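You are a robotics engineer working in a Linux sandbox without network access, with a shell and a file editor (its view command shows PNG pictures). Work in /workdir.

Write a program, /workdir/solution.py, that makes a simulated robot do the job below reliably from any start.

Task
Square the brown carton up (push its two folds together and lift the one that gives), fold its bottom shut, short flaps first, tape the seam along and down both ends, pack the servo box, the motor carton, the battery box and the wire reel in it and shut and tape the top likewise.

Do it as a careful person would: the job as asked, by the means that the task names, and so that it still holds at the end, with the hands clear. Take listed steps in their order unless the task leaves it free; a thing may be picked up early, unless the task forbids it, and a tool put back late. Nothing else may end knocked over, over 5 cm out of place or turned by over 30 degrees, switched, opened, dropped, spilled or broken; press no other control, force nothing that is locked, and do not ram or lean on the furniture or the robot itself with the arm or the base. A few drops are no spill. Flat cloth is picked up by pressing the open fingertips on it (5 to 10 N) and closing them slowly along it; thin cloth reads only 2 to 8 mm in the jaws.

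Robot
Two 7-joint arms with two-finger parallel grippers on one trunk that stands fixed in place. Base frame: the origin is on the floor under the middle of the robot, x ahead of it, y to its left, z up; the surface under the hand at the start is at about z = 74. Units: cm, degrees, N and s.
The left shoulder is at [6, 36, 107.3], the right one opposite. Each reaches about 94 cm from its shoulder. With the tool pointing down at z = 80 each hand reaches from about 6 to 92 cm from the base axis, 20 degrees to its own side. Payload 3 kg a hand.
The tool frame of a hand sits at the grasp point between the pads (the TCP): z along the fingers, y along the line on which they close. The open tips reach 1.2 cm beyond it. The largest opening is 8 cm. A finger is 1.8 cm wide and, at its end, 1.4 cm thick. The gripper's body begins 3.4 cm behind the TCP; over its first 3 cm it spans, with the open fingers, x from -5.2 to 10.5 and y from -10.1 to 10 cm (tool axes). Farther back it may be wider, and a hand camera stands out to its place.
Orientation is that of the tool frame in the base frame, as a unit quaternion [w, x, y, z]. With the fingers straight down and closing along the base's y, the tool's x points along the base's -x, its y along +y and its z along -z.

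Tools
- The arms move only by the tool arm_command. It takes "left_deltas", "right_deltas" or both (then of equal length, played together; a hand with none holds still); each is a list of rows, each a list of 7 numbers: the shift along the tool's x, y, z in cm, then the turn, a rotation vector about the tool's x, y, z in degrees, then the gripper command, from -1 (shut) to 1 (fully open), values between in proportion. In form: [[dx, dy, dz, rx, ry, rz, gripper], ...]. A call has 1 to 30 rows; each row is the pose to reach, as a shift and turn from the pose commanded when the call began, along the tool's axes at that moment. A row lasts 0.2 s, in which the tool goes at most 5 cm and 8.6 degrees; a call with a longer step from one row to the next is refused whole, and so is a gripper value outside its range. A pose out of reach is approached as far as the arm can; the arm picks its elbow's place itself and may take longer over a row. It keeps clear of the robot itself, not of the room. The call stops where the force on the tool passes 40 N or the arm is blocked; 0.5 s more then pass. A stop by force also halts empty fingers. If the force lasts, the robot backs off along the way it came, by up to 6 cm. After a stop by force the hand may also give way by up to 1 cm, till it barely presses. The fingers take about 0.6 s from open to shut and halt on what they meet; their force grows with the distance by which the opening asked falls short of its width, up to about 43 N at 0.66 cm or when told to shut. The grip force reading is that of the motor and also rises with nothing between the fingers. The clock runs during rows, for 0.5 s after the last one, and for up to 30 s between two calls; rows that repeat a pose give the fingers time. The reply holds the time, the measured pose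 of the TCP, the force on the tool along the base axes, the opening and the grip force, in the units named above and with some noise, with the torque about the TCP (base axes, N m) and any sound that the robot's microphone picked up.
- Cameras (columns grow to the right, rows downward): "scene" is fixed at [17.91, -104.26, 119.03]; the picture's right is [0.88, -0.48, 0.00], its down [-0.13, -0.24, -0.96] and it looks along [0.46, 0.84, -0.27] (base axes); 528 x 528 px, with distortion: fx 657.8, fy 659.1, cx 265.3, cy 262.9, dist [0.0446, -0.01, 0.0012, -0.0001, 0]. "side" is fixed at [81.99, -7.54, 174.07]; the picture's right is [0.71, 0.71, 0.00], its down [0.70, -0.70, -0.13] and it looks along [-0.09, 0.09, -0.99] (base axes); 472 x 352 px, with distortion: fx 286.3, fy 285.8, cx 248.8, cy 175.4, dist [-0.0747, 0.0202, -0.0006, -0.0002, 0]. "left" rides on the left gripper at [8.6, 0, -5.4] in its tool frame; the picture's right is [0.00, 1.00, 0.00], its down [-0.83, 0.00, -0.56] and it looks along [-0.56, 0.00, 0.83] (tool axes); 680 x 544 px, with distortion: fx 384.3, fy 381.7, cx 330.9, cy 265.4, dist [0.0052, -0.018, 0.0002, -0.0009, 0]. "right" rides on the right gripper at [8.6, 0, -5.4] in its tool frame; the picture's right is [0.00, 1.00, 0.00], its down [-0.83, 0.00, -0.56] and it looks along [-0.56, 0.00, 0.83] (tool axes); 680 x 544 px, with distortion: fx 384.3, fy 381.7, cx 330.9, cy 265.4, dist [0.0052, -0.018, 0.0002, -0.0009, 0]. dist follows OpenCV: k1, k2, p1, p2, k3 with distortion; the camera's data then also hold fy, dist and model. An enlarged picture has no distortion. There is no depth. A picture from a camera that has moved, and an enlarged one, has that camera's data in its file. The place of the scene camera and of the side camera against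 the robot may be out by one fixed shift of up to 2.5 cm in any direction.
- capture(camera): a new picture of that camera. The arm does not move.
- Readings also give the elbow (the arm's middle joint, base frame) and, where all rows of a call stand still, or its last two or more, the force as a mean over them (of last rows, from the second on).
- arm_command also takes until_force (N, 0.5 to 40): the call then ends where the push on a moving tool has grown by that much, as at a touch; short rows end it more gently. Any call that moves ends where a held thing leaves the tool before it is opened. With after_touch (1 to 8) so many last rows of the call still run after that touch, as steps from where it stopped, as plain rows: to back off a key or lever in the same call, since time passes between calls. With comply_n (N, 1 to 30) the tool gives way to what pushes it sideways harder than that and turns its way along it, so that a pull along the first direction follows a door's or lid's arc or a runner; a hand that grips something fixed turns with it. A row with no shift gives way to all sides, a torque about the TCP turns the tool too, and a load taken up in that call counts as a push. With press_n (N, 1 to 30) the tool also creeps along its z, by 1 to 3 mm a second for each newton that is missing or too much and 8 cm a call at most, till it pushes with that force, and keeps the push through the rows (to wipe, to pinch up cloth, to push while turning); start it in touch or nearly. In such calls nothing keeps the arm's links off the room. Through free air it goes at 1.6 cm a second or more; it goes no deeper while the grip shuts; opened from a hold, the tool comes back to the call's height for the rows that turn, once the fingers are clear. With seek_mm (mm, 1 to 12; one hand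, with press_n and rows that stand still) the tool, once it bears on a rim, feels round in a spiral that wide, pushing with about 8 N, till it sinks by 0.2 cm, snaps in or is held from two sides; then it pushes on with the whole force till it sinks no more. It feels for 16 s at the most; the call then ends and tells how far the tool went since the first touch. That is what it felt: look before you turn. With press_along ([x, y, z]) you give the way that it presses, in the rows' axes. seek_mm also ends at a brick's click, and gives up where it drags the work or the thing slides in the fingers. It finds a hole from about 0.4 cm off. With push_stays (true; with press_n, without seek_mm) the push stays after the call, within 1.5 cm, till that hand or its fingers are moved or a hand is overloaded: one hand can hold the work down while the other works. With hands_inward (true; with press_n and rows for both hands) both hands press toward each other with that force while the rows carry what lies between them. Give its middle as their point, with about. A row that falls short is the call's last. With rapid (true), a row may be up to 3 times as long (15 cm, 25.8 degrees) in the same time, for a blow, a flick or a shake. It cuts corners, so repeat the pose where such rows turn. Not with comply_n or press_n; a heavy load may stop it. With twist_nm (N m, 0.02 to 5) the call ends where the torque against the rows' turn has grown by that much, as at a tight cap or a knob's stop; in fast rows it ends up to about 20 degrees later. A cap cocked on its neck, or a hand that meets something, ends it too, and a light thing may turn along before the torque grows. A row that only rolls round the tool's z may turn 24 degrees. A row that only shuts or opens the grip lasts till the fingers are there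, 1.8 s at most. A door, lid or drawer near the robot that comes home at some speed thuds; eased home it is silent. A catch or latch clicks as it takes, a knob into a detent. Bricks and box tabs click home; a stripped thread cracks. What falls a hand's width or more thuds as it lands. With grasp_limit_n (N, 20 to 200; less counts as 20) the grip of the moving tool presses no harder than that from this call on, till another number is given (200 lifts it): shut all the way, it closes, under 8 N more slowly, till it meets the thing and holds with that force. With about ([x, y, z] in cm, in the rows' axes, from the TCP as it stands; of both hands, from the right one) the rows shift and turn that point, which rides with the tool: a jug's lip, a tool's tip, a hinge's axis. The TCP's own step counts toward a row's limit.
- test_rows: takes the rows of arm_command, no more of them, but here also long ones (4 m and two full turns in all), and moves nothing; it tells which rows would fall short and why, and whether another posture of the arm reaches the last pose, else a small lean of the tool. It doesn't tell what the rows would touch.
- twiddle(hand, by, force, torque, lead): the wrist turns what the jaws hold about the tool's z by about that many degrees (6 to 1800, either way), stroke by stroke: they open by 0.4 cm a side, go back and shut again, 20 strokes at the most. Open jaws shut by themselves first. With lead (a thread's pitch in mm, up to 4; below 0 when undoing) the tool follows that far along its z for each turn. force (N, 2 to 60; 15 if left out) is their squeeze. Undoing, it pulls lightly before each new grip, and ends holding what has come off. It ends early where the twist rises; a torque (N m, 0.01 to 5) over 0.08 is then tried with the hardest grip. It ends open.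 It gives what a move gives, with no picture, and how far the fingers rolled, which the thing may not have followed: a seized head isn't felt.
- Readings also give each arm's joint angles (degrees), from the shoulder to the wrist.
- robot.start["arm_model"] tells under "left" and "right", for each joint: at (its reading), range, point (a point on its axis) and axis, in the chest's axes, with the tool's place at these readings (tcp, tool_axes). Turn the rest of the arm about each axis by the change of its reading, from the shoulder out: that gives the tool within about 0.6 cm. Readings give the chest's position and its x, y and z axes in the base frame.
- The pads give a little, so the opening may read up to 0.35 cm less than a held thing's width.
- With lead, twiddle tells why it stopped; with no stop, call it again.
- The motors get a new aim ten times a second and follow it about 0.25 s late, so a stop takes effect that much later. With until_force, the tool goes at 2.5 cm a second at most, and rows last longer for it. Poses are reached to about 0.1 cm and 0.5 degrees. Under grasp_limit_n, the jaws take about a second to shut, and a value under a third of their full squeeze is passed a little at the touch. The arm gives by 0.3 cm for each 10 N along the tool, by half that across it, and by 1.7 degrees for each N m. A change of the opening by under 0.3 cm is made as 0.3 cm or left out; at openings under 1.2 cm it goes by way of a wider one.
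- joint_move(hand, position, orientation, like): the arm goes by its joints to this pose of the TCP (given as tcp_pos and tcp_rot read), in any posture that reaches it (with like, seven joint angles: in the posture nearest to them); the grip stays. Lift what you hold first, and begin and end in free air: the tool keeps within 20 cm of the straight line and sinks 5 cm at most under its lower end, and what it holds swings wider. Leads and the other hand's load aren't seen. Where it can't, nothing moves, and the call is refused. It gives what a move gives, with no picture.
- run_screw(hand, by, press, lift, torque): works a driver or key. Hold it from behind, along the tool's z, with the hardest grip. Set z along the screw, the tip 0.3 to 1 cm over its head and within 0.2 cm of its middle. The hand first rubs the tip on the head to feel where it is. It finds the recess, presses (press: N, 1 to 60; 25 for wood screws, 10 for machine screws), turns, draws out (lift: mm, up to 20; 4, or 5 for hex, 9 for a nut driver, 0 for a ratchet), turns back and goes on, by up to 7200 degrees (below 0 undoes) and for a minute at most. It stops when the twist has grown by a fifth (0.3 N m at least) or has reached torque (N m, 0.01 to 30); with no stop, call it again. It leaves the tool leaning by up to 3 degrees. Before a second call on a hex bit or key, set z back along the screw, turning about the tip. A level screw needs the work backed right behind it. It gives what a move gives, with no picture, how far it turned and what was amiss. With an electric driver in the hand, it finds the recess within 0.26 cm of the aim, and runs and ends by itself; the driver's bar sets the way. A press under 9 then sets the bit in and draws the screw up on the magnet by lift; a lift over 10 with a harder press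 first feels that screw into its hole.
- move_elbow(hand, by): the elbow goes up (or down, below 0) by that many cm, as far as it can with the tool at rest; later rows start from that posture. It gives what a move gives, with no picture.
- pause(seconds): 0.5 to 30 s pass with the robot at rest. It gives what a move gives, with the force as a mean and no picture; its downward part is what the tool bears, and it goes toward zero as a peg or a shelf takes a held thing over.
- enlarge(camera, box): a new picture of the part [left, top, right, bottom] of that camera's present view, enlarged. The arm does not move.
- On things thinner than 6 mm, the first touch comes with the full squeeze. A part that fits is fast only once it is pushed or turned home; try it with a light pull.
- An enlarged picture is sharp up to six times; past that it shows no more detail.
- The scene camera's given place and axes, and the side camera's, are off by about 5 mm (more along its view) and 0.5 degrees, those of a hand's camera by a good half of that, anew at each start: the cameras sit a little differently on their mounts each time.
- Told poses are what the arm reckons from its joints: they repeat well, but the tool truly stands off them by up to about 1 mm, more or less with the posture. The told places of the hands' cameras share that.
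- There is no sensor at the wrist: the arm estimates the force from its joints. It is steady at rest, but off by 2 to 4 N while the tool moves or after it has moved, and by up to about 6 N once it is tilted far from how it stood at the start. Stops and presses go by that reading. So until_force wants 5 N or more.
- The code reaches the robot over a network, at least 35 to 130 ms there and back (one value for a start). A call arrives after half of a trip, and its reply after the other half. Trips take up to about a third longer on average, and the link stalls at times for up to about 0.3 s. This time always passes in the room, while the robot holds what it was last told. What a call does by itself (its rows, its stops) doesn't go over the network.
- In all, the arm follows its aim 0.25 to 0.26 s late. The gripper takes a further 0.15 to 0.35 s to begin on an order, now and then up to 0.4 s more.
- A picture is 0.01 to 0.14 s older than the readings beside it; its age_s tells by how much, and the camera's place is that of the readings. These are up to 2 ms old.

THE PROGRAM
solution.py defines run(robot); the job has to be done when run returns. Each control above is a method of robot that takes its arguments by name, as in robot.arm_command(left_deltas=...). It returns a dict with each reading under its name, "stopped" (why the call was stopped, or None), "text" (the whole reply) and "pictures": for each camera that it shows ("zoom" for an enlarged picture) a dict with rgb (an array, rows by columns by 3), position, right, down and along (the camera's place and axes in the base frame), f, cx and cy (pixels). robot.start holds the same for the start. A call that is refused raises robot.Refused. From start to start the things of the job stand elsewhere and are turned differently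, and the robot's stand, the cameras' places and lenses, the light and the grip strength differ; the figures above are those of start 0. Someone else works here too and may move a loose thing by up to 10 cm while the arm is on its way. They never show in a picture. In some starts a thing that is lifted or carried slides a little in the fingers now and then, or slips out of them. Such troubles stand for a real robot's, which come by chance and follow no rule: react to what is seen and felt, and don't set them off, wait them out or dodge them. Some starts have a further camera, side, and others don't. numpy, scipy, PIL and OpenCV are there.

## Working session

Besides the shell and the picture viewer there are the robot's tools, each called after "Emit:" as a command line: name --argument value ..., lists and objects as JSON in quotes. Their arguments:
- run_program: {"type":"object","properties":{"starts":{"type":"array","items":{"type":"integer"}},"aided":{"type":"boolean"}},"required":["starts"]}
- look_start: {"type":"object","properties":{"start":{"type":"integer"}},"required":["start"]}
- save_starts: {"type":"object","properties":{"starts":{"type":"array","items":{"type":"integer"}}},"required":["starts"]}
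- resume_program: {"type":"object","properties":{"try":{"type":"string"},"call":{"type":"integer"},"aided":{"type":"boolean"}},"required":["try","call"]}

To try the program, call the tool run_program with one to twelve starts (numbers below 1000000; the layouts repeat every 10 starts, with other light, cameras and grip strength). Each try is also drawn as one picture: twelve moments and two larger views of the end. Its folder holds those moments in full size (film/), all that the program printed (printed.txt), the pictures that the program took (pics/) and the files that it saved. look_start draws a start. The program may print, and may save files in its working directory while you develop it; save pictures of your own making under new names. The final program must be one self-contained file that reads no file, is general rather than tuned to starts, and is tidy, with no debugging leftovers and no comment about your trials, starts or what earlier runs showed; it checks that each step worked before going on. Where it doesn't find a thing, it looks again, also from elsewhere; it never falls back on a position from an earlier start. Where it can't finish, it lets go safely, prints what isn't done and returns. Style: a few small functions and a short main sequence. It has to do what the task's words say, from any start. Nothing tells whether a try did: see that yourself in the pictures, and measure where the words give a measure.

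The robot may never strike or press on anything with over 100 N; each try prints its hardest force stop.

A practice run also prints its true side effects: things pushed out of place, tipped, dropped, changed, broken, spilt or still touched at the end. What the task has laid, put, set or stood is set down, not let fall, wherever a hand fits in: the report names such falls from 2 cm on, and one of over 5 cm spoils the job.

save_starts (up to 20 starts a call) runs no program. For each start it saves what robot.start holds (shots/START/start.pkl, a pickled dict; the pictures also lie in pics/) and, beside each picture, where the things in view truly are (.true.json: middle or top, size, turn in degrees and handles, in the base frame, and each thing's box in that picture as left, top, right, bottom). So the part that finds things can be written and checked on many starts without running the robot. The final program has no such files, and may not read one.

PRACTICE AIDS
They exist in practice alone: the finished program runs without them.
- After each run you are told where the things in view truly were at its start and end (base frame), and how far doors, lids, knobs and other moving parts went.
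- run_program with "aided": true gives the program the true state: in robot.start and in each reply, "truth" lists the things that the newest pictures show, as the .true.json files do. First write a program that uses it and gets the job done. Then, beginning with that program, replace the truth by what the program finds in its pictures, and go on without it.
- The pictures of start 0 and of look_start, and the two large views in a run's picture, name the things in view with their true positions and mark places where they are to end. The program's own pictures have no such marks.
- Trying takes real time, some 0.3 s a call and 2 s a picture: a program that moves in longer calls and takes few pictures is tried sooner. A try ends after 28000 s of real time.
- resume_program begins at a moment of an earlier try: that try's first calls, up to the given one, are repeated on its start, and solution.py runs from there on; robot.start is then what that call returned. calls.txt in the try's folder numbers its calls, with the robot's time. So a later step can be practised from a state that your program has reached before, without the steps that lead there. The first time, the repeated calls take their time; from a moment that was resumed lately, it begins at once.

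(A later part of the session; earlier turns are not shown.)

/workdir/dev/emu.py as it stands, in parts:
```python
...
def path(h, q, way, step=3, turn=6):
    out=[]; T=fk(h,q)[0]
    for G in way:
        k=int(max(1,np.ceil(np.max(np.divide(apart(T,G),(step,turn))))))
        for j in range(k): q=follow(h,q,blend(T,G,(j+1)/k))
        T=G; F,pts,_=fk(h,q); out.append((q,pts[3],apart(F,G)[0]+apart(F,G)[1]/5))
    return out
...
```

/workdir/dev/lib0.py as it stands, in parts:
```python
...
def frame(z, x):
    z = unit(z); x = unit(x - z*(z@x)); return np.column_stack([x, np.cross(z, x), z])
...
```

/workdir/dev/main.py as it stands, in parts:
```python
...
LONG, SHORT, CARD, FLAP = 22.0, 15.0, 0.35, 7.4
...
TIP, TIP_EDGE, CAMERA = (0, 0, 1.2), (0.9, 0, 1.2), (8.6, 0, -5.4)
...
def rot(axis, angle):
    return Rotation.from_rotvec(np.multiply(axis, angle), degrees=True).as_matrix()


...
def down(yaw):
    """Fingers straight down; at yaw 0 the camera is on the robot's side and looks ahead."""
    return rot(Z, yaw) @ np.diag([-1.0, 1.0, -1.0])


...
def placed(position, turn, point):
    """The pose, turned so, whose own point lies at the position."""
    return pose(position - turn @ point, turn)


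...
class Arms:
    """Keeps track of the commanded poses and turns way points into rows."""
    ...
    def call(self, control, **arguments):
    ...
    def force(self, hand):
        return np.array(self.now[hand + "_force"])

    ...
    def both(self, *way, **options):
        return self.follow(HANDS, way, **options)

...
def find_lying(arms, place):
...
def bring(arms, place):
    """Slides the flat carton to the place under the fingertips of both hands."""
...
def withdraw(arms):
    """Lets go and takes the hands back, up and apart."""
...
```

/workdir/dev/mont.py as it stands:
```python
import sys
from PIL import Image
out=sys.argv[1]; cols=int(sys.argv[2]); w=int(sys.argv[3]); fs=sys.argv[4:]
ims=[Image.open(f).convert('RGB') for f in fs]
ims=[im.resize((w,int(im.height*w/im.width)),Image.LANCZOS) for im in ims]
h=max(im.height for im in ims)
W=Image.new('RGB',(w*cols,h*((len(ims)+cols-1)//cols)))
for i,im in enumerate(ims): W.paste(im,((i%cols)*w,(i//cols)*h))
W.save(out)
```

```bash
cd /workdir && for s in 33 35; do echo == $s; grep -A32 "== fold the short top" runs/045_start$s/detail.txt | grep -v "rest:\|withdraw" | cut -c1-150; done; grep -h "CONTRAST\|leant" runs/045_start3*/detail.txt | cut -c1-200;  grep -h "heard" runs/045_start3[345]/detail.txt | cut -c1-130
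```

```text
== 33
== fold the short top flaps
  fit66 card [ 65.04  -1.99  71.14  90.4  -46.88 -69.74 -72.55] overlap 0.930 (0.6s)
  #343 t567 fold_shorts:545  l[47.9  3.8 86.3] F[0 1 1] g1.99 r[82.2 -8.  86.4] F[ 3 -1  4] g2.11
  #344 t572 fold_shorts:546  l[52.5  2.3 81.3] F[-2  0  3] g8.0 r[77.5 -6.4 81.4] F[ 2 -2  3] g8.0
  #345 t577 fold_shorts:547 pause l[52.5  2.3 81.3] F[-2  0  2] g8.0 r[77.5 -6.4 81.4] F[ 2 -2  2] g8.0
  #346 t580 fold_shorts:548  l[54.1  1.8 96.3] F[-1  0  0] g8.0 r[76.  -5.8 96.3] F[0 1 0] g8.0
  fit67 card [ 65.16  -2.13  70.69  91.01 -41.57 -69.75 -72.43] overlap 0.931 (0.6s)
  #353 t589 fold_shorts:545  l[48.2  3.8 86.7] F[1 0 1] g1.99 r[82.1 -8.2 86.8] F[3 1 5] g2.15
  #354 t594 fold_shorts:546  l[52.6  2.2 81.3] F[-4  2  2] g7.92 r[77.7 -6.6 81.3] F[ 4 -2  2] g7.88
  #355 t599 fold_shorts:547 pause l[52.6  2.3 81.3] F[-4  2  2] g7.92 r[77.7 -6.6 81.3] F[ 4 -2  2] g7.88
  #356 t602 fold_shorts:548  l[54.2  1.8 96.3] F[ 0 -1  2] g7.8 r[76.  -6.  96.3] F[ 0  0 -1] g7.76
  fit68 card [ 65.24  -2.23  70.89  91.   -41.57 -69.82 -72.08] overlap 0.931 (0.5s)
  #363 t611 fold_shorts:545  l[48.2  3.7 86.7] F[0 0 1] g1.95 r[82.2 -8.2 86.9] F[ 2 -1  6] g2.26
  #364 t615 fold_shorts:546  l[52.7  2.1 81.2] F[-4  2  4] g7.88 r[77.7 -6.7 81.3] F[ 3 -3  2] g8.0
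  #365 t621 fold_shorts:547 pause l[52.7  2.1 81.2] F[-5  2  3] g7.88 r[77.8 -6.7 81.3] F[ 3 -3  2] g8.0
  #366 t624 fold_shorts:548  l[54.3  1.6 96.4] F[-1 -1  2] g7.76 r[76.1 -6.1 96.4] F[-1  0  0] g8.0
  fit69 card [ 65.4   -2.46  71.07  90.98 -42.13 -70.3  -72.66] overlap 0.931 (0.6s)
  #373 t632 fold_shorts:545  l[48.3  3.4 86.6] F[0 2 2] g2.18 r[82.3 -8.5 86.7] F[ 3 -2  5] g2.22
  #374 t637 fold_shorts:546  l[52.8  1.8 81.2] F[-4  1  2] g7.92 r[77.9 -6.9 81.3] F[ 3 -3  2] g8.0
  #375 t642 fold_shorts:547 pause l[52.8  1.8 81.1] F[-4  1  2] g7.92 r[77.9 -6.8 81.3] F[ 3 -2  2] g8.0
  #376 t645 fold_shorts:548  l[54.4  1.3 96.3] F[0 0 1] g7.8 r[76.3 -6.2 96.4] F[ 0  0 -2] g8.0
== 35
== fold the short top flaps
  fit64 card [ 65.72  -5.17  68.06  91.11 -48.86 -69.01 -70.75] overlap 0.941 (0.5s)
  #330 t510 fold_shorts:545  l[48.8  1.6 86.2] F[-2  2  7] g2.22 G6 r[ 82.6 -12.   86.1] F[ 1 -2  1] g1.99
  #331 t515 fold_shorts:546  l[53.4 -0.3 81.3] F[-3  2  2] g7.98 r[ 78.  -10.3  81.4] F[ 6 -4  3] g8.0
  #332 t520 fold_shorts:547 pause l[53.4 -0.2 81.3] F[-3  1  2] g8.0 r[ 78.  -10.2  81.4] F[ 5 -3  1] g8.0
  #333 t523 fold_shorts:548  l[54.9 -0.9 96.3] F[-1  1  0] g7.96 r[76.5 -9.5 96.3] F[ 1 -2 -3] g8.0
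  fit65 card [ 66.17  -5.42  68.08  90.69 -43.19 -68.5  -70.91] overlap 0.942 (0.5s)
  #340 t533 fold_shorts:545  l[49.4  1.2 87.2] F[-8  4 19] g2.5 G16 r[ 82.8 -12.1  86.5] F[ 2 -3  1] g1.96
  #341 t537 fold_shorts:546  l[53.9 -0.5 81.1] F[-4  2  2] g8.0 r[ 78.4 -10.4  81.3] F[ 4 -4  1] g8.0
  #342 t542 fold_shorts:547 pause l[53.9 -0.5 81.1] F[-3  2  2] g8.0 r[ 78.4 -10.4  81.3] F[ 4 -4  1] g8.0
  #343 t545 fold_shorts:548  l[55.4 -1.1 96.3] F[-2  1  0] g7.98 r[76.8 -9.7 96.4] F[ 1 -2 -1] g7.96
  fit66 card [ 66.65  -5.7   67.66  90.83 -45.04 -68.95 -70.63] overlap 0.943 (0.7s)
  #350 t555 fold_shorts:545  l[49.9  1.2 86.6] F[-4  3  9] g2.35 G10 r[ 83.2 -12.6  86.5] F[ 0 -2  2] g2.02
  #351 t559 fold_shorts:546  l[55.1 -1.2 84.4] F[-6  4  3] g8.0 r[ 78.2 -10.4  85.5] F[ 4 -2  2] g7.98 stopped=stopped in row 17 (left hand): the forc
fold the short top flaps: stopped in row 17 (left hand): the force on the tool passed its limit at 42 N (the readings are from after the stop); the co
  fit67 card [ 67.17  -6.13  67.46  90.21 -45.51 -68.98 -70.18] overlap 0.943 (0.5s)
  #364 t577 fold_shorts:545  l[50.4  0.7 86.7] F[-5  2 12] g2.5 G16 r[ 83.8 -13.1  86.4] F[ 2 -2  1] g1.95
  #365 t581 fold_shorts:546  l[56.  -1.7 85.3] F[-2  1  0] g7.98 r[ 78.5 -11.   85.7] F[ 2 -1 -1] g8.0 stopped=stopped in row 16 (left hand): the forc
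CONTRAST [0.56 0.55 0.57 0.58 0.56 0.58 0.58 0.57 0.54 0.51 0.45] [0.49 0.5  0.17 0.16 0.46 0.46 0.5  0.48 0.5  0.5  0.49]
CONTRAST [0.55 0.53 0.55 0.57 0.55 0.57 0.57 0.56 0.53 0.5  0.45] [0.48 0.48 0.17 0.16 0.43 0.44 0.47 0.47 0.48 0.48 0.48]
CONTRAST [0.56 0.53 0.56 0.6  0.56 0.58 0.58 0.56 0.54 0.5  0.44] [0.47 0.47 0.15 0.15 0.43 0.45 0.48 0.48 0.49 0.48 0.47]
  #67 t124 square_up:480  l[61.8  0.6 88.8] F[ 0  3 -4] g3.99 r[ 61.8 -18.1  90.6] F[2 0 1] g3.97 stopped=stopped in row 13 (left hand): the arm was blocked; the commanded pose is now the measured one
  #68 t125 withdraw:799  l[61.8  0.6 88.8] F[ 0  3 -4] g6.01 TEXT: ['the left forearm leant on something, up to 11 N']
  #69 t126 withdraw:800  l[61.6  0.5 88.9] F[ 1  3 -3] g6.01 stopped=stopped in row 2 (left hand): the arm was blocked (forearm on something outside); the commanded pose is now the measured one TEXT: 
  #70 t129 withdraw:802 joint_move l[ 55.9  30.  116. ] F[ 1  0 -1] g6.01 TEXT: ['the left forearm leant on something, up to 16 N']
  #53 t91 square_up:483  l[61.6  4.3 81.4] F[ 2 -2  1] g3.99 r[ 61.9 -19.6  89.8] F[ 0 -2  0] g3.99 stopped=stopped in row 21 (left hand): the arm was blocked; the commanded pose is now the measured o
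  #54 t92 withdraw:799  l[61.6  4.3 81.4] F[ 2 -2  1] g6.01 TEXT: ['the left forearm leant on something, up to 6 N']
  #55 t93 withdraw:800  l[61.3  4.1 81.4] F[ 3 -2  3] g6.01 stopped=stopped in row 2 (left hand): the arm was blocked (forearm on something outside); the commanded pose is now the measured one TEXT: [
  #56 t96 withdraw:802 joint_move l[ 55.9  30.  116. ] F[0 1 0] g6.01 TEXT: ['the left forearm leant on something, up to 15 N']
  #91 t202 square_up:483  l[61.4  3.4 80.8] F[ 3 -3  3] g3.99 r[ 62.4 -20.6  89.9] F[ 0 -1  0] g3.99 stopped=stopped in row 22 (left hand): the arm was blocked; the commanded pose is now the measured 
  #92 t203 withdraw:799  l[61.4  3.4 80.8] F[ 3 -3  3] g6.01 TEXT: ['the left forearm leant on something, up to 5 N']
  #93 t204 withdraw:800  l[61.3  3.3 81. ] F[ 2 -2  2] g6.01 stopped=stopped in row 2 (left hand): the arm was blocked; the commanded pose is now the measured one TEXT: ['the left forearm leant on som
  #94 t206 withdraw:802 joint_move l[ 56.  30. 116.] F[ 0 -1  0] g6.01 TEXT: ['the left forearm leant on something, up to 16 N']
  #150 t266 lay_tape:671  r[ 85.1  -7.9 102.5] F[ 6  2 -6] g2.18 G24 heard=rip
  #152 t272 lay_tape:673  r[ 80.2  -6.4 108.3] F[5 1 1] g2.18 G23 heard=rip, rip
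  #155 t283 lay_tape:676  r[ 53.6   1.4 110.4] F[ 2  3 -8] g2.18 G24 heard=rip, rip, rip, rip
  #161 t293 lay_tape:678  r[ 38.4   5.9 101.5] F[-6  5 -5] g2.18 G24 heard=rip
  #162 t294 lay_tape:679  r[38.6  5.9 98.9] F[-4  5 -4] g2.22 G25 heard=rip
  #163 t298 lay_tape:680  r[ 44.1   4.2 103.7] F[-2  4 -8] g2.22 G24 heard=snap
  #150 t277 lay_tape:671  r[ 84.3  -8.  102.6] F[ 6  2 -4] g2.21 G23 heard=rip
  #152 t283 lay_tape:673  r[ 79.4  -6.3 108.3] F[4 1 6] g2.2 G22 heard=rip, rip
  #155 t295 lay_tape:676  r[ 53.1   2.5 110.4] F[ 2  2 -5] g2.19 G22 heard=rip, rip, rip, rip
  #162 t305 lay_tape:678  r[ 38.3   7.5 101.5] F[-3  4 -1] g2.2 G21 heard=rip
  #163 t307 lay_tape:679  r[38.5  7.4 98.9] F[-1  5 -1] g2.21 G22 heard=rip
  #164 t311 lay_tape:680  r[ 43.9   5.6 103.7] F[ 0  4 -5] g2.25 G22 heard=snap
  #136 t211 lay_tape:671  r[ 85.1 -11.2 102.7] F[ 4 -3 -4] g2.21 G28 heard=rip
  #137 t214 lay_tape:672  r[ 84.6 -11.  108.2] F[-2 -2 -5] g2.19 G28 heard=rip
  #138 t217 lay_tape:673  r[ 80.7  -9.7 108.1] F[ 2 -2  2] g2.19 G28 heard=rip
  #139 t221 lay_tape:674  l[66.7  0.9 95.4] F[-1 -1 -1] g6.0 heard=rip
  #141 t228 lay_tape:676  r[ 54.4  -0.8 110.4] F[ 1 -1 -5] g2.19 G28 heard=rip, rip, rip, rip
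  #147 t237 lay_tape:678  r[ 39.4   4.2 101.4] F[-5 -2 -4] g2.19 G28 heard=rip
  #148 t239 lay_tape:679  r[39.5  4.2 98.9] F[-8  0  0] g2.19 G28 heard=rip
  #149 t243 lay_tape:680  r[ 45.    2.3 103.7] F[-6  0 -3] g2.21 G28 heard=snap
```

```bash
cd /workdir && python3 - <<'E'
import pickle,glob,sys,numpy as np
sys.path.insert(0,'dev'); import kin
np.set_printoptions(precision=1,suppress=True,linewidth=200)
for r,js in (('045_start36',(47,49,50,51,52,64,66,67)),('045_start39',(48,50,51,53,55,91)),('045_start32',(47,50,52,53))):
    L=pickle.load(open(f'runs/{r}/log.pkl','rb')); print(r)
    for j in js:
        x=L[j][2]; T,p,a=kin.fk('left',x['left_joint angles'])
        print(j,x['left_elbow'],x['left_joint angles'],'wrist',p[4],'J4 axis',a[3],'blocked' in x['text'])
for f in sorted(glob.glob('runs/04[25]*/log.pkl')):
    L=pickle.load(open(f,'rb'))
    E=[(x['left_elbow'][1],j) for j,(n,k,x) in enumerate(L) if isinstance(x,dict) and 'left_elbow' in x]
    print(f,sorted(E)[-1:], sorted([e for e in E if e[1]>130])[-1:])
E
python3 dev/mont.py tmp/m.png 2 528 shots/6/pics/000_scene.png shots/9/pics/000_scene.png
```

```text
045_start36
47 [30.99, 28.28, 126.91] [15.6, 38.5, 4.9, 116.2, 16.6, 22.9, 94.0] wrist [53.  18.8 95.8] J4 axis [ 0.3  0.9 -0.1] False
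49 [30.2, 34.39, 129.18] [-7.8, 35.5, 36.1, 114.7, 42.8, 26.4, 72.8] wrist [ 53.4  14.8 104.2] J4 axis [ 0.4  0.9 -0.3] False
50 [33.0, 41.38, 124.8] [-25.1, 47.9, 52.9, 112.9, 61.9, 31.9, 47.1] wrist [ 55.3  17.8 102.6] J4 axis [ 0.2  0.8 -0.6] False
51 [33.0, 41.38, 124.8] [-25.1, 47.9, 52.9, 112.9, 61.9, 31.9, 47.2] wrist [ 55.3  17.8 102.6] J4 axis [ 0.2  0.8 -0.6] False
52 [35.7, 41.28, 119.91] [-21.1, 56.3, 43.6, 110.1, 54.3, 27.1, 44.6] wrist [55.7 20.3 93.4] J4 axis [ 0.1  0.8 -0.6] False
64 [31.71, 30.0, 126.51] [10.0, 39.4, 10.4, 115.5, 7.7, 22.8, 100.4] wrist [53.4 19.1 95.7] J4 axis [ 0.3  0.9 -0.1] False
66 [31.42, 36.7, 127.78] [-14.6, 39.8, 43.9, 114.9, 30.7, 23.1, 81.1] wrist [ 53.3  15.  103.4] J4 axis [ 0.3  0.8 -0.4] False
67 [34.19, 45.31, 120.81] [-32.5, 58.1, 63.0, 114.4, 42.8, 22.7, 58.2] wrist [ 54.4  17.6 101.6] J4 axis [ 0.2  0.6 -0.8] True
045_start39
48 [31.2, 28.8, 126.79] [13.5, 38.7, 7.6, 116.4, 12.4, 22.1, 98.7] wrist [52.7 18.5 95.7] J4 axis [ 0.3  0.9 -0.1] False
50 [30.99, 35.49, 128.29] [-11.5, 38.2, 41.4, 115.1, 36.4, 22.7, 78.3] wrist [ 52.8  14.1 103.6] J4 axis [ 0.4  0.8 -0.4] False
51 [34.19, 44.61, 121.39] [-31.4, 56.7, 62.0, 114.2, 48.6, 23.2, 54.5] wrist [ 54.4  17.3 101.8] J4 axis [ 0.2  0.7 -0.7] False
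53 [35.1, 44.81, 119.22] [-29.7, 59.6, 55.0, 113.6, 45.2, 22.3, 51.8] wrist [54.6 19.6 96.2] J4 axis [ 0.1  0.7 -0.7] True
55 [35.1, 44.89, 119.3] [-29.8, 59.5, 55.2, 114.0, 45.3, 22.5, 51.6] wrist [54.4 19.5 96.3] J4 axis [ 0.1  0.7 -0.7] True
91 [35.49, 45.01, 118.0] [-29.9, 62.2, 56.6, 113.5, 48.1, 19.3, 48.7] wrist [54.2 18.7 95.7] J4 axis [ 0.1  0.7 -0.7] True
045_start32
47 [30.69, 27.91, 127.02] [16.9, 38.2, 3.8, 116.8, 18.0, 22.7, 93.6] wrist [52.6 18.6 95.8] J4 axis [ 0.3  0.9 -0. ] False
50 [32.69, 40.59, 125.52] [-23.3, 45.9, 50.8, 113.1, 65.5, 33.3, 45.2] wrist [ 55.2  17.7 102.8] J4 axis [ 0.2  0.8 -0.6] False
52 [35.51, 40.7, 120.5] [-19.7, 54.8, 42.1, 110.6, 58.0, 27.8, 42.6] wrist [55.5 20.2 93.6] J4 axis [ 0.1  0.8 -0.5] False
53 [35.0, 41.8, 121.11] [-21.9, 53.5, 41.3, 112.0, 57.4, 29.7, 41.8] wrist [55.6 22.5 93.7] J4 axis [ 0.1  0.8 -0.5] False
runs/042_start30/log.pkl [(36.9, 70)] []
runs/042_start31/log.pkl [(46.21, 168)] [(46.21, 168)]
runs/042_start32/log.pkl [(44.0, 188)] [(44.0, 188)]
runs/042_start33/log.pkl [(44.6, 53)] [(42.91, 283)]
runs/045_start30/log.pkl [(36.11, 126)] []
runs/045_start32/log.pkl [(46.21, 70)] []
runs/045_start33/log.pkl [(46.5, 53)] [(44.62, 166)]
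runs/045_start34/log.pkl [(47.6, 70)] [(44.81, 166)]
runs/045_start35/log.pkl [(45.9, 151)] [(45.9, 151)]
runs/045_start36/log.pkl [(45.31, 68)] []
runs/045_start38/log.pkl [(40.92, 53)] []
runs/045_start39/log.pkl [(45.01, 93)] [(35.49, 137)]
```

View /workdir/tmp/m.png

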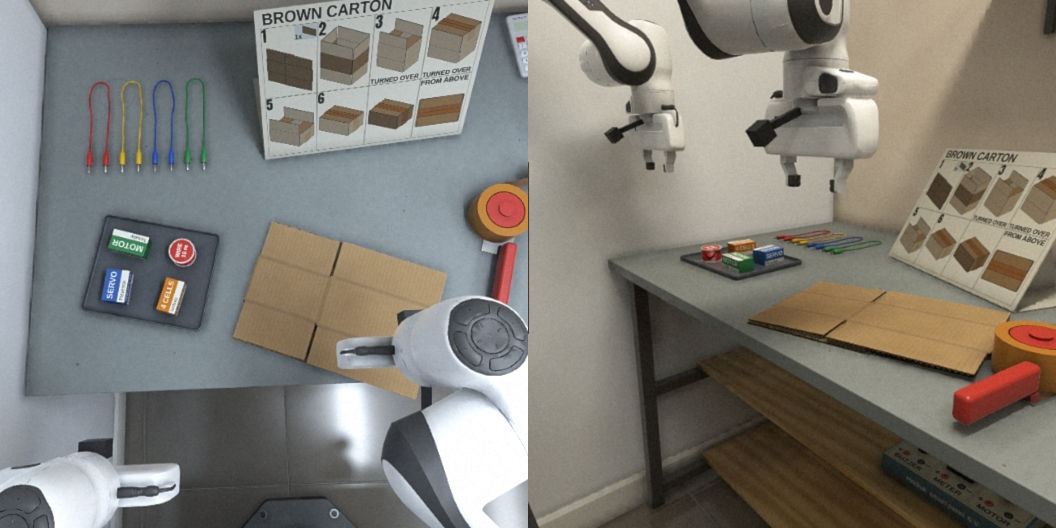

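```bash
cd /workdir
cat > dev/x3.py <<'E'

def run(robot):
    arms = Arms(robot); place = np.array([64.5, -6, 74]); out = sys.stdout; sys.stdout = open('detail.txt', 'w')
    bring(arms, place)
    carton = find_lying(arms, place); F = carton.frame.copy(); res = []
    def hands(frame, corner, sq, L, R, up=0):
        crease = np.array([0, SHORT / 2 - LONG / 2, 0])
        left = crease + LONG * Y + (L[1] + up) * Z
        right = crease - SHORT * rot(X, -corner) @ Y + (R[1] - .52 + up) * Z
        inward = sq * (right - left) / norm(right - left)
        return [frame @ placed(left + inward, rot(X, -L[0]) @ down(90), TIP_EDGE), frame @ placed(right - inward, rot(X, R[0]) @ down(-90), TIP_EDGE)]
    first = True
    for L in [(12, .46), (8, .34), (6, .28), (10, .56)]:
        line = []
        for R in [(20, .72), (20, .87), (20, 1.02), (12, .55), (12, .7), (12, .85), (12, 1.0)]:
            try:
                if first: arms.both(hands(F, 2, -1.2, L, R, 14), hands(F, 2, -1.2, L, R, 2), gap=4); first = False
                arms.both(hands(F, 2, -1.2, L, R, .6), step=2); arms.both(hands(F, 2, -1.2, L, R), step=.3)
                arms.both(hands(F, 2, .9, L, R), step=.3)
                f0 = (arms.force('left') - arms.force('right'))[1] / 2
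                arms.both(*[hands(F, c, .9, L, R) for c in (8, 14)], step=1)
                f1 = (arms.force('left') - arms.force('right'))[1] / 2
                T = {t['name']: t for t in arms.call('capture', camera='scene')['truth']}
                a = [t['now'] for n, t in T.items() if n.endswith(('right wall', 'left wall'))] + [180 - t['now'] for n, t in T.items() if n.endswith('back wall')]
                line.append(f'{f0:3.0f}/{f1:3.0f}/{a[0] if a else -1:4.1f}')
                arms.both(*[hands(F, c, s, L, R) for c, s in ((10, .3), (5, .1), (2, -.1), (2, -1.2))], step=.6)
                if f1 < 2.5:
                    F = find_lying(arms, place).frame; first = True
            except Stuck as e:
                line.append('   stop     '); withdraw(arms); F = find_lying(arms, place).frame; first = True
        res.append(f'{L} ' + ' | '.join(line))
    sys.stdout = out; print('\n'.join(res))
E
cat dev/main.py dev/wrap.py dev/x3.py > solution.py
```

```text
(no output)
```

Emit:
run_program --starts '[32,36]' --aided true

```text
start 32: the program ran to its end; ended at 351 s after 225 calls; force stops 0; side effects: none; picture: runs/046_start32/film.png
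truly, at the start (base frame, cm): brown carton middle [74.2, 1.3, 74.2], turned -103.0 degrees; servo box middle [72.0, 25.1, 76.1], turned 99.0 degrees; brown carton inside top [69.9, 2.3, 81.8], turned -103.0 degrees; motor carton middle [71.5, 33.9, 75.9], turned -179.0 degrees; battery box middle [82.6, 26.0, 76.0], turned 90.0 degrees; wire reel middle [82.1, 35.0, 76.0], turned 95.0 degrees; brown carton back wall middle [70.9, -13.3, 75.1], turned to 178.0 degrees (shut 90.0, open 0.0); brown carton back bottom flap middle [62.2, -11.3, 75.1], turned to 0.0 degrees (shut 90.0, open 0.0); brown carton back top flap middle [79.6, -15.2, 75.1], turned to 0.0 degrees (shut 90.0, open 0.0); red tape gun middle [74.7, -38.0, 76.9], turned 7.0 degrees; brown carton front bottom flap middle [65.6, 3.3, 74.2], turned to 0.0 degrees (shut 90.0, open 0.0); spares tray middle [77.1, 29.9, 74.6], turned 95.0 degrees; brown carton left wall middle [75.0, 4.8, 74.8], turned to 2.0 degrees (shut 90.0, open 0.0); brown carton left bottom flap middle [66.7, 6.7, 74.8], turned to 0.0 degrees (shut 90.0, open 0.0); brown carton front top flap middle [82.9, -0.6, 74.2], turned to 0.0 degrees (shut 90.0, open 0.0); brown carton left top flap middle [83.3, 2.9, 74.8], turned to 0.0 degrees (shut 90.0, open 0.0)
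truly, at the end (base frame, cm): brown carton middle [60.1, -4.0, 74.2], turned -92.0 degrees; servo box middle [72.0, 25.1, 76.1], turned 99.0 degrees; brown carton inside top [55.6, -3.8, 81.8], turned -92.0 degrees; motor carton middle [71.5, 33.9, 75.9], turned -179.0 degrees; battery box middle [82.6, 26.0, 76.0], turned 90.0 degrees; wire reel middle [82.1, 35.0, 76.0], turned 95.0 degrees
truly, parts that move: brown carton back wall turns from 90 (shut) to 0 (open) degrees: 178 at the start, 165.4 to 178 on the way, 178 at the end; brown carton back bottom flap turns from 90 (shut) to 0 (open) degrees: 0 at the start, 0 to 0.1 on the way, 0.1 at the end; brown carton back top flap turns from 90 (shut) to 0 (open) degrees: 0 at the start, 0 to 0.1 on the way, 0.1 at the end; brown carton front bottom flap turns from 90 (shut) to 0 (open) degrees: 0 at the start, 0 to 0.1 on the way, 0.1 at the end; brown carton left wall turns from 90 (shut) to 0 (open) degrees: 2 at the start, 2 to 14.6 on the way, 2 at the end; brown carton left bottom flap turns from 90 (shut) to 0 (open) degrees: 0 at the start, 0 to 0 on the way, 0 at the end; brown carton front top flap turns from 90 (shut) to 0 (open) degrees: 0 at the start, 0 to 0.1 on the way, 0.1 at the end; brown carton left top flap turns from 90 (shut) to 0 (open) degrees: 0 at the start, 0 to 0 on the way, 0 at the end
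(12, 0.46)  16/ 17/13.7 |  15/ 15/14.2 |  15/ -0/ 2.0 |  15/ 18/ 2.0 |  15/ 18/13.1 |  16/ 17/14.0 |  16/ 15/14.6
(8, 0.34)  16/ 16/13.7 |  15/ 16/14.2 |  16/ -0/ 2.0 |  17/ 17/12.9 |  16/ 16/13.4 |  15/ 16/13.7 |  16/ -2/ 2.0
(6, 0.28)  15/ 15/13.4 |  15/ 14/13.8 |  16/  0/ 2.0 |  17/ 20/ 2.0 |  18/ 17/13.7 |  17/ 16/14.0 |  16/ 16/14.6
(10, 0.56)  15/ 15/13.2 |  15/ 16/14.2 |  16/  0/ 2.0 |  16/ 20/ 2.0 |  17/ 18/13.2 |  16/ 17/13.9 |  16/ -1/ 2.0

start 36: the program ran to its end; ended at 344 s after 228 calls; force stops 1, the hardest at 40 N; side effects: none; picture: runs/046_start36/film.png
truly, at the start (base frame, cm): brown carton middle [73.4, 0.3, 74.2], turned -110.0 degrees; servo box middle [75.9, 36.7, 76.1], turned -9.0 degrees; brown carton inside top [69.2, 1.9, 81.8], turned -110.0 degrees; motor carton middle [84.4, 34.5, 75.9], turned 73.0 degrees; battery box middle [73.6, 26.3, 76.0], turned -18.0 degrees; wire reel middle [82.3, 24.1, 76.0], turned -13.0 degrees; brown carton back bottom flap middle [59.8, -10.7, 75.1], turned to 0.0 degrees (shut 90.0, open 0.0); brown carton right bottom flap middle [59.0, -14.1, 74.4], turned to -0.0 degrees (shut 90.0, open 0.0); spares tray middle [79.0, 30.4, 74.6], turned -13.0 degrees; brown carton front bottom flap middle [65.0, 3.4, 74.2], turned to 0.0 degrees (shut 90.0, open 0.0); brown carton left bottom flap middle [66.6, 6.6, 74.8], turned to 0.0 degrees (shut 90.0, open 0.0); brown carton back wall middle [68.2, -13.7, 75.1], turned to 178.0 degrees (shut 90.0, open 0.0)
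truly, at the end (base frame, cm): brown carton middle [61.4, 1.1, 74.2], turned -91.0 degrees; servo box middle [75.9, 36.7, 76.1], turned -9.0 degrees; brown carton inside top [56.9, 1.2, 81.8], turned -91.0 degrees; motor carton middle [84.4, 34.5, 75.9], turned 73.0 degrees; battery box middle [73.6, 26.3, 76.0], turned -18.0 degrees; wire reel middle [82.3, 24.1, 76.0], turned -13.0 degrees
truly, parts that move: brown carton back bottom flap turns from 90 (shut) to 0 (open) degrees: 0 at the start, 0 to 0.1 on the way, 0.1 at the end; brown carton right bottom flap turns from 90 (shut) to 0 (open) degrees: -0 at the start, -0.1 to 0.1 on the way, -0.1 at the end; brown carton front bottom flap turns from 90 (shut) to 0 (open) degrees: 0 at the start, 0 to 0.2 on the way, 0.1 at the end; brown carton left bottom flap turns from 90 (shut) to 0 (open) degrees: 0 at the start, 0 to 0 on the way, 0 at the end; brown carton back wall turns from 90 (shut) to 0 (open) degrees: 178 at the start, 165.4 to 178 on the way, 178 at the end; brown carton right wall turns from 90 (shut) to 0 (open) degrees: 2 at the start, 2 to 14.3 on the way, 2 at the end; brown carton left wall turns from 90 (shut) to 0 (open) degrees: 2 at the start, 2 to 14.6 on the way, 2 at the end; brown carton back top flap turns from 90 (shut) to 0 (open) degrees: 0 at the start, 0 to 0.1 on the way, 0.1 at the end
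(12, 0.46)  17/ 18/13.6 |  17/ 16/14.3 |  17/  2/ 2.0 |  16/ 16/12.7 |  17/ 18/13.3 |  17/ 18/14.0 |  18/  1/ 2.0
(8, 0.34)    stop      |  17/ 17/14.0 |  17/  1/ 2.0 |  18/ 20/ 2.0 |  18/ 19/13.2 |  19/ 19/13.9 |  19/ 19/14.5
(6, 0.28)  18/ 19/13.7 |  17/ 18/14.0 |  18/ 16/14.6 |  18/ 22/ 2.0 |  18/ 19/13.1 |  18/ 18/13.8 |  18/ 18/14.6
(10, 0.56)  17/ 17/13.7 |   8/ 10/ 2.1 |   7/  2/ 2.0 |  19/ 21/13.1 |  19/ 18/13.3 |  15/ 17/13.9 |  17/  0/ 2.0
```

```bash
cd /workdir && ls && ls dev && wc -l dev/main.py
```

```text
__pycache__
dev
pics
runs
shots
solution.py
start0
tmp
__pycache__
collect.py
e.py
e1.py
e2.py
e3.py
e4.py
emu.py
f1.py
f2.py
fake.py
g1.py
g2.py
g3.py
harness.py
k2.py
kin.py
lib.py
lib0.py
main.py
main042.py
mk.sh
mk2.sh
mk3.sh
mont.py
s1.py
tails.py
wrap.py
x1.py
x2.py
x3.py
837 dev/main.py
```

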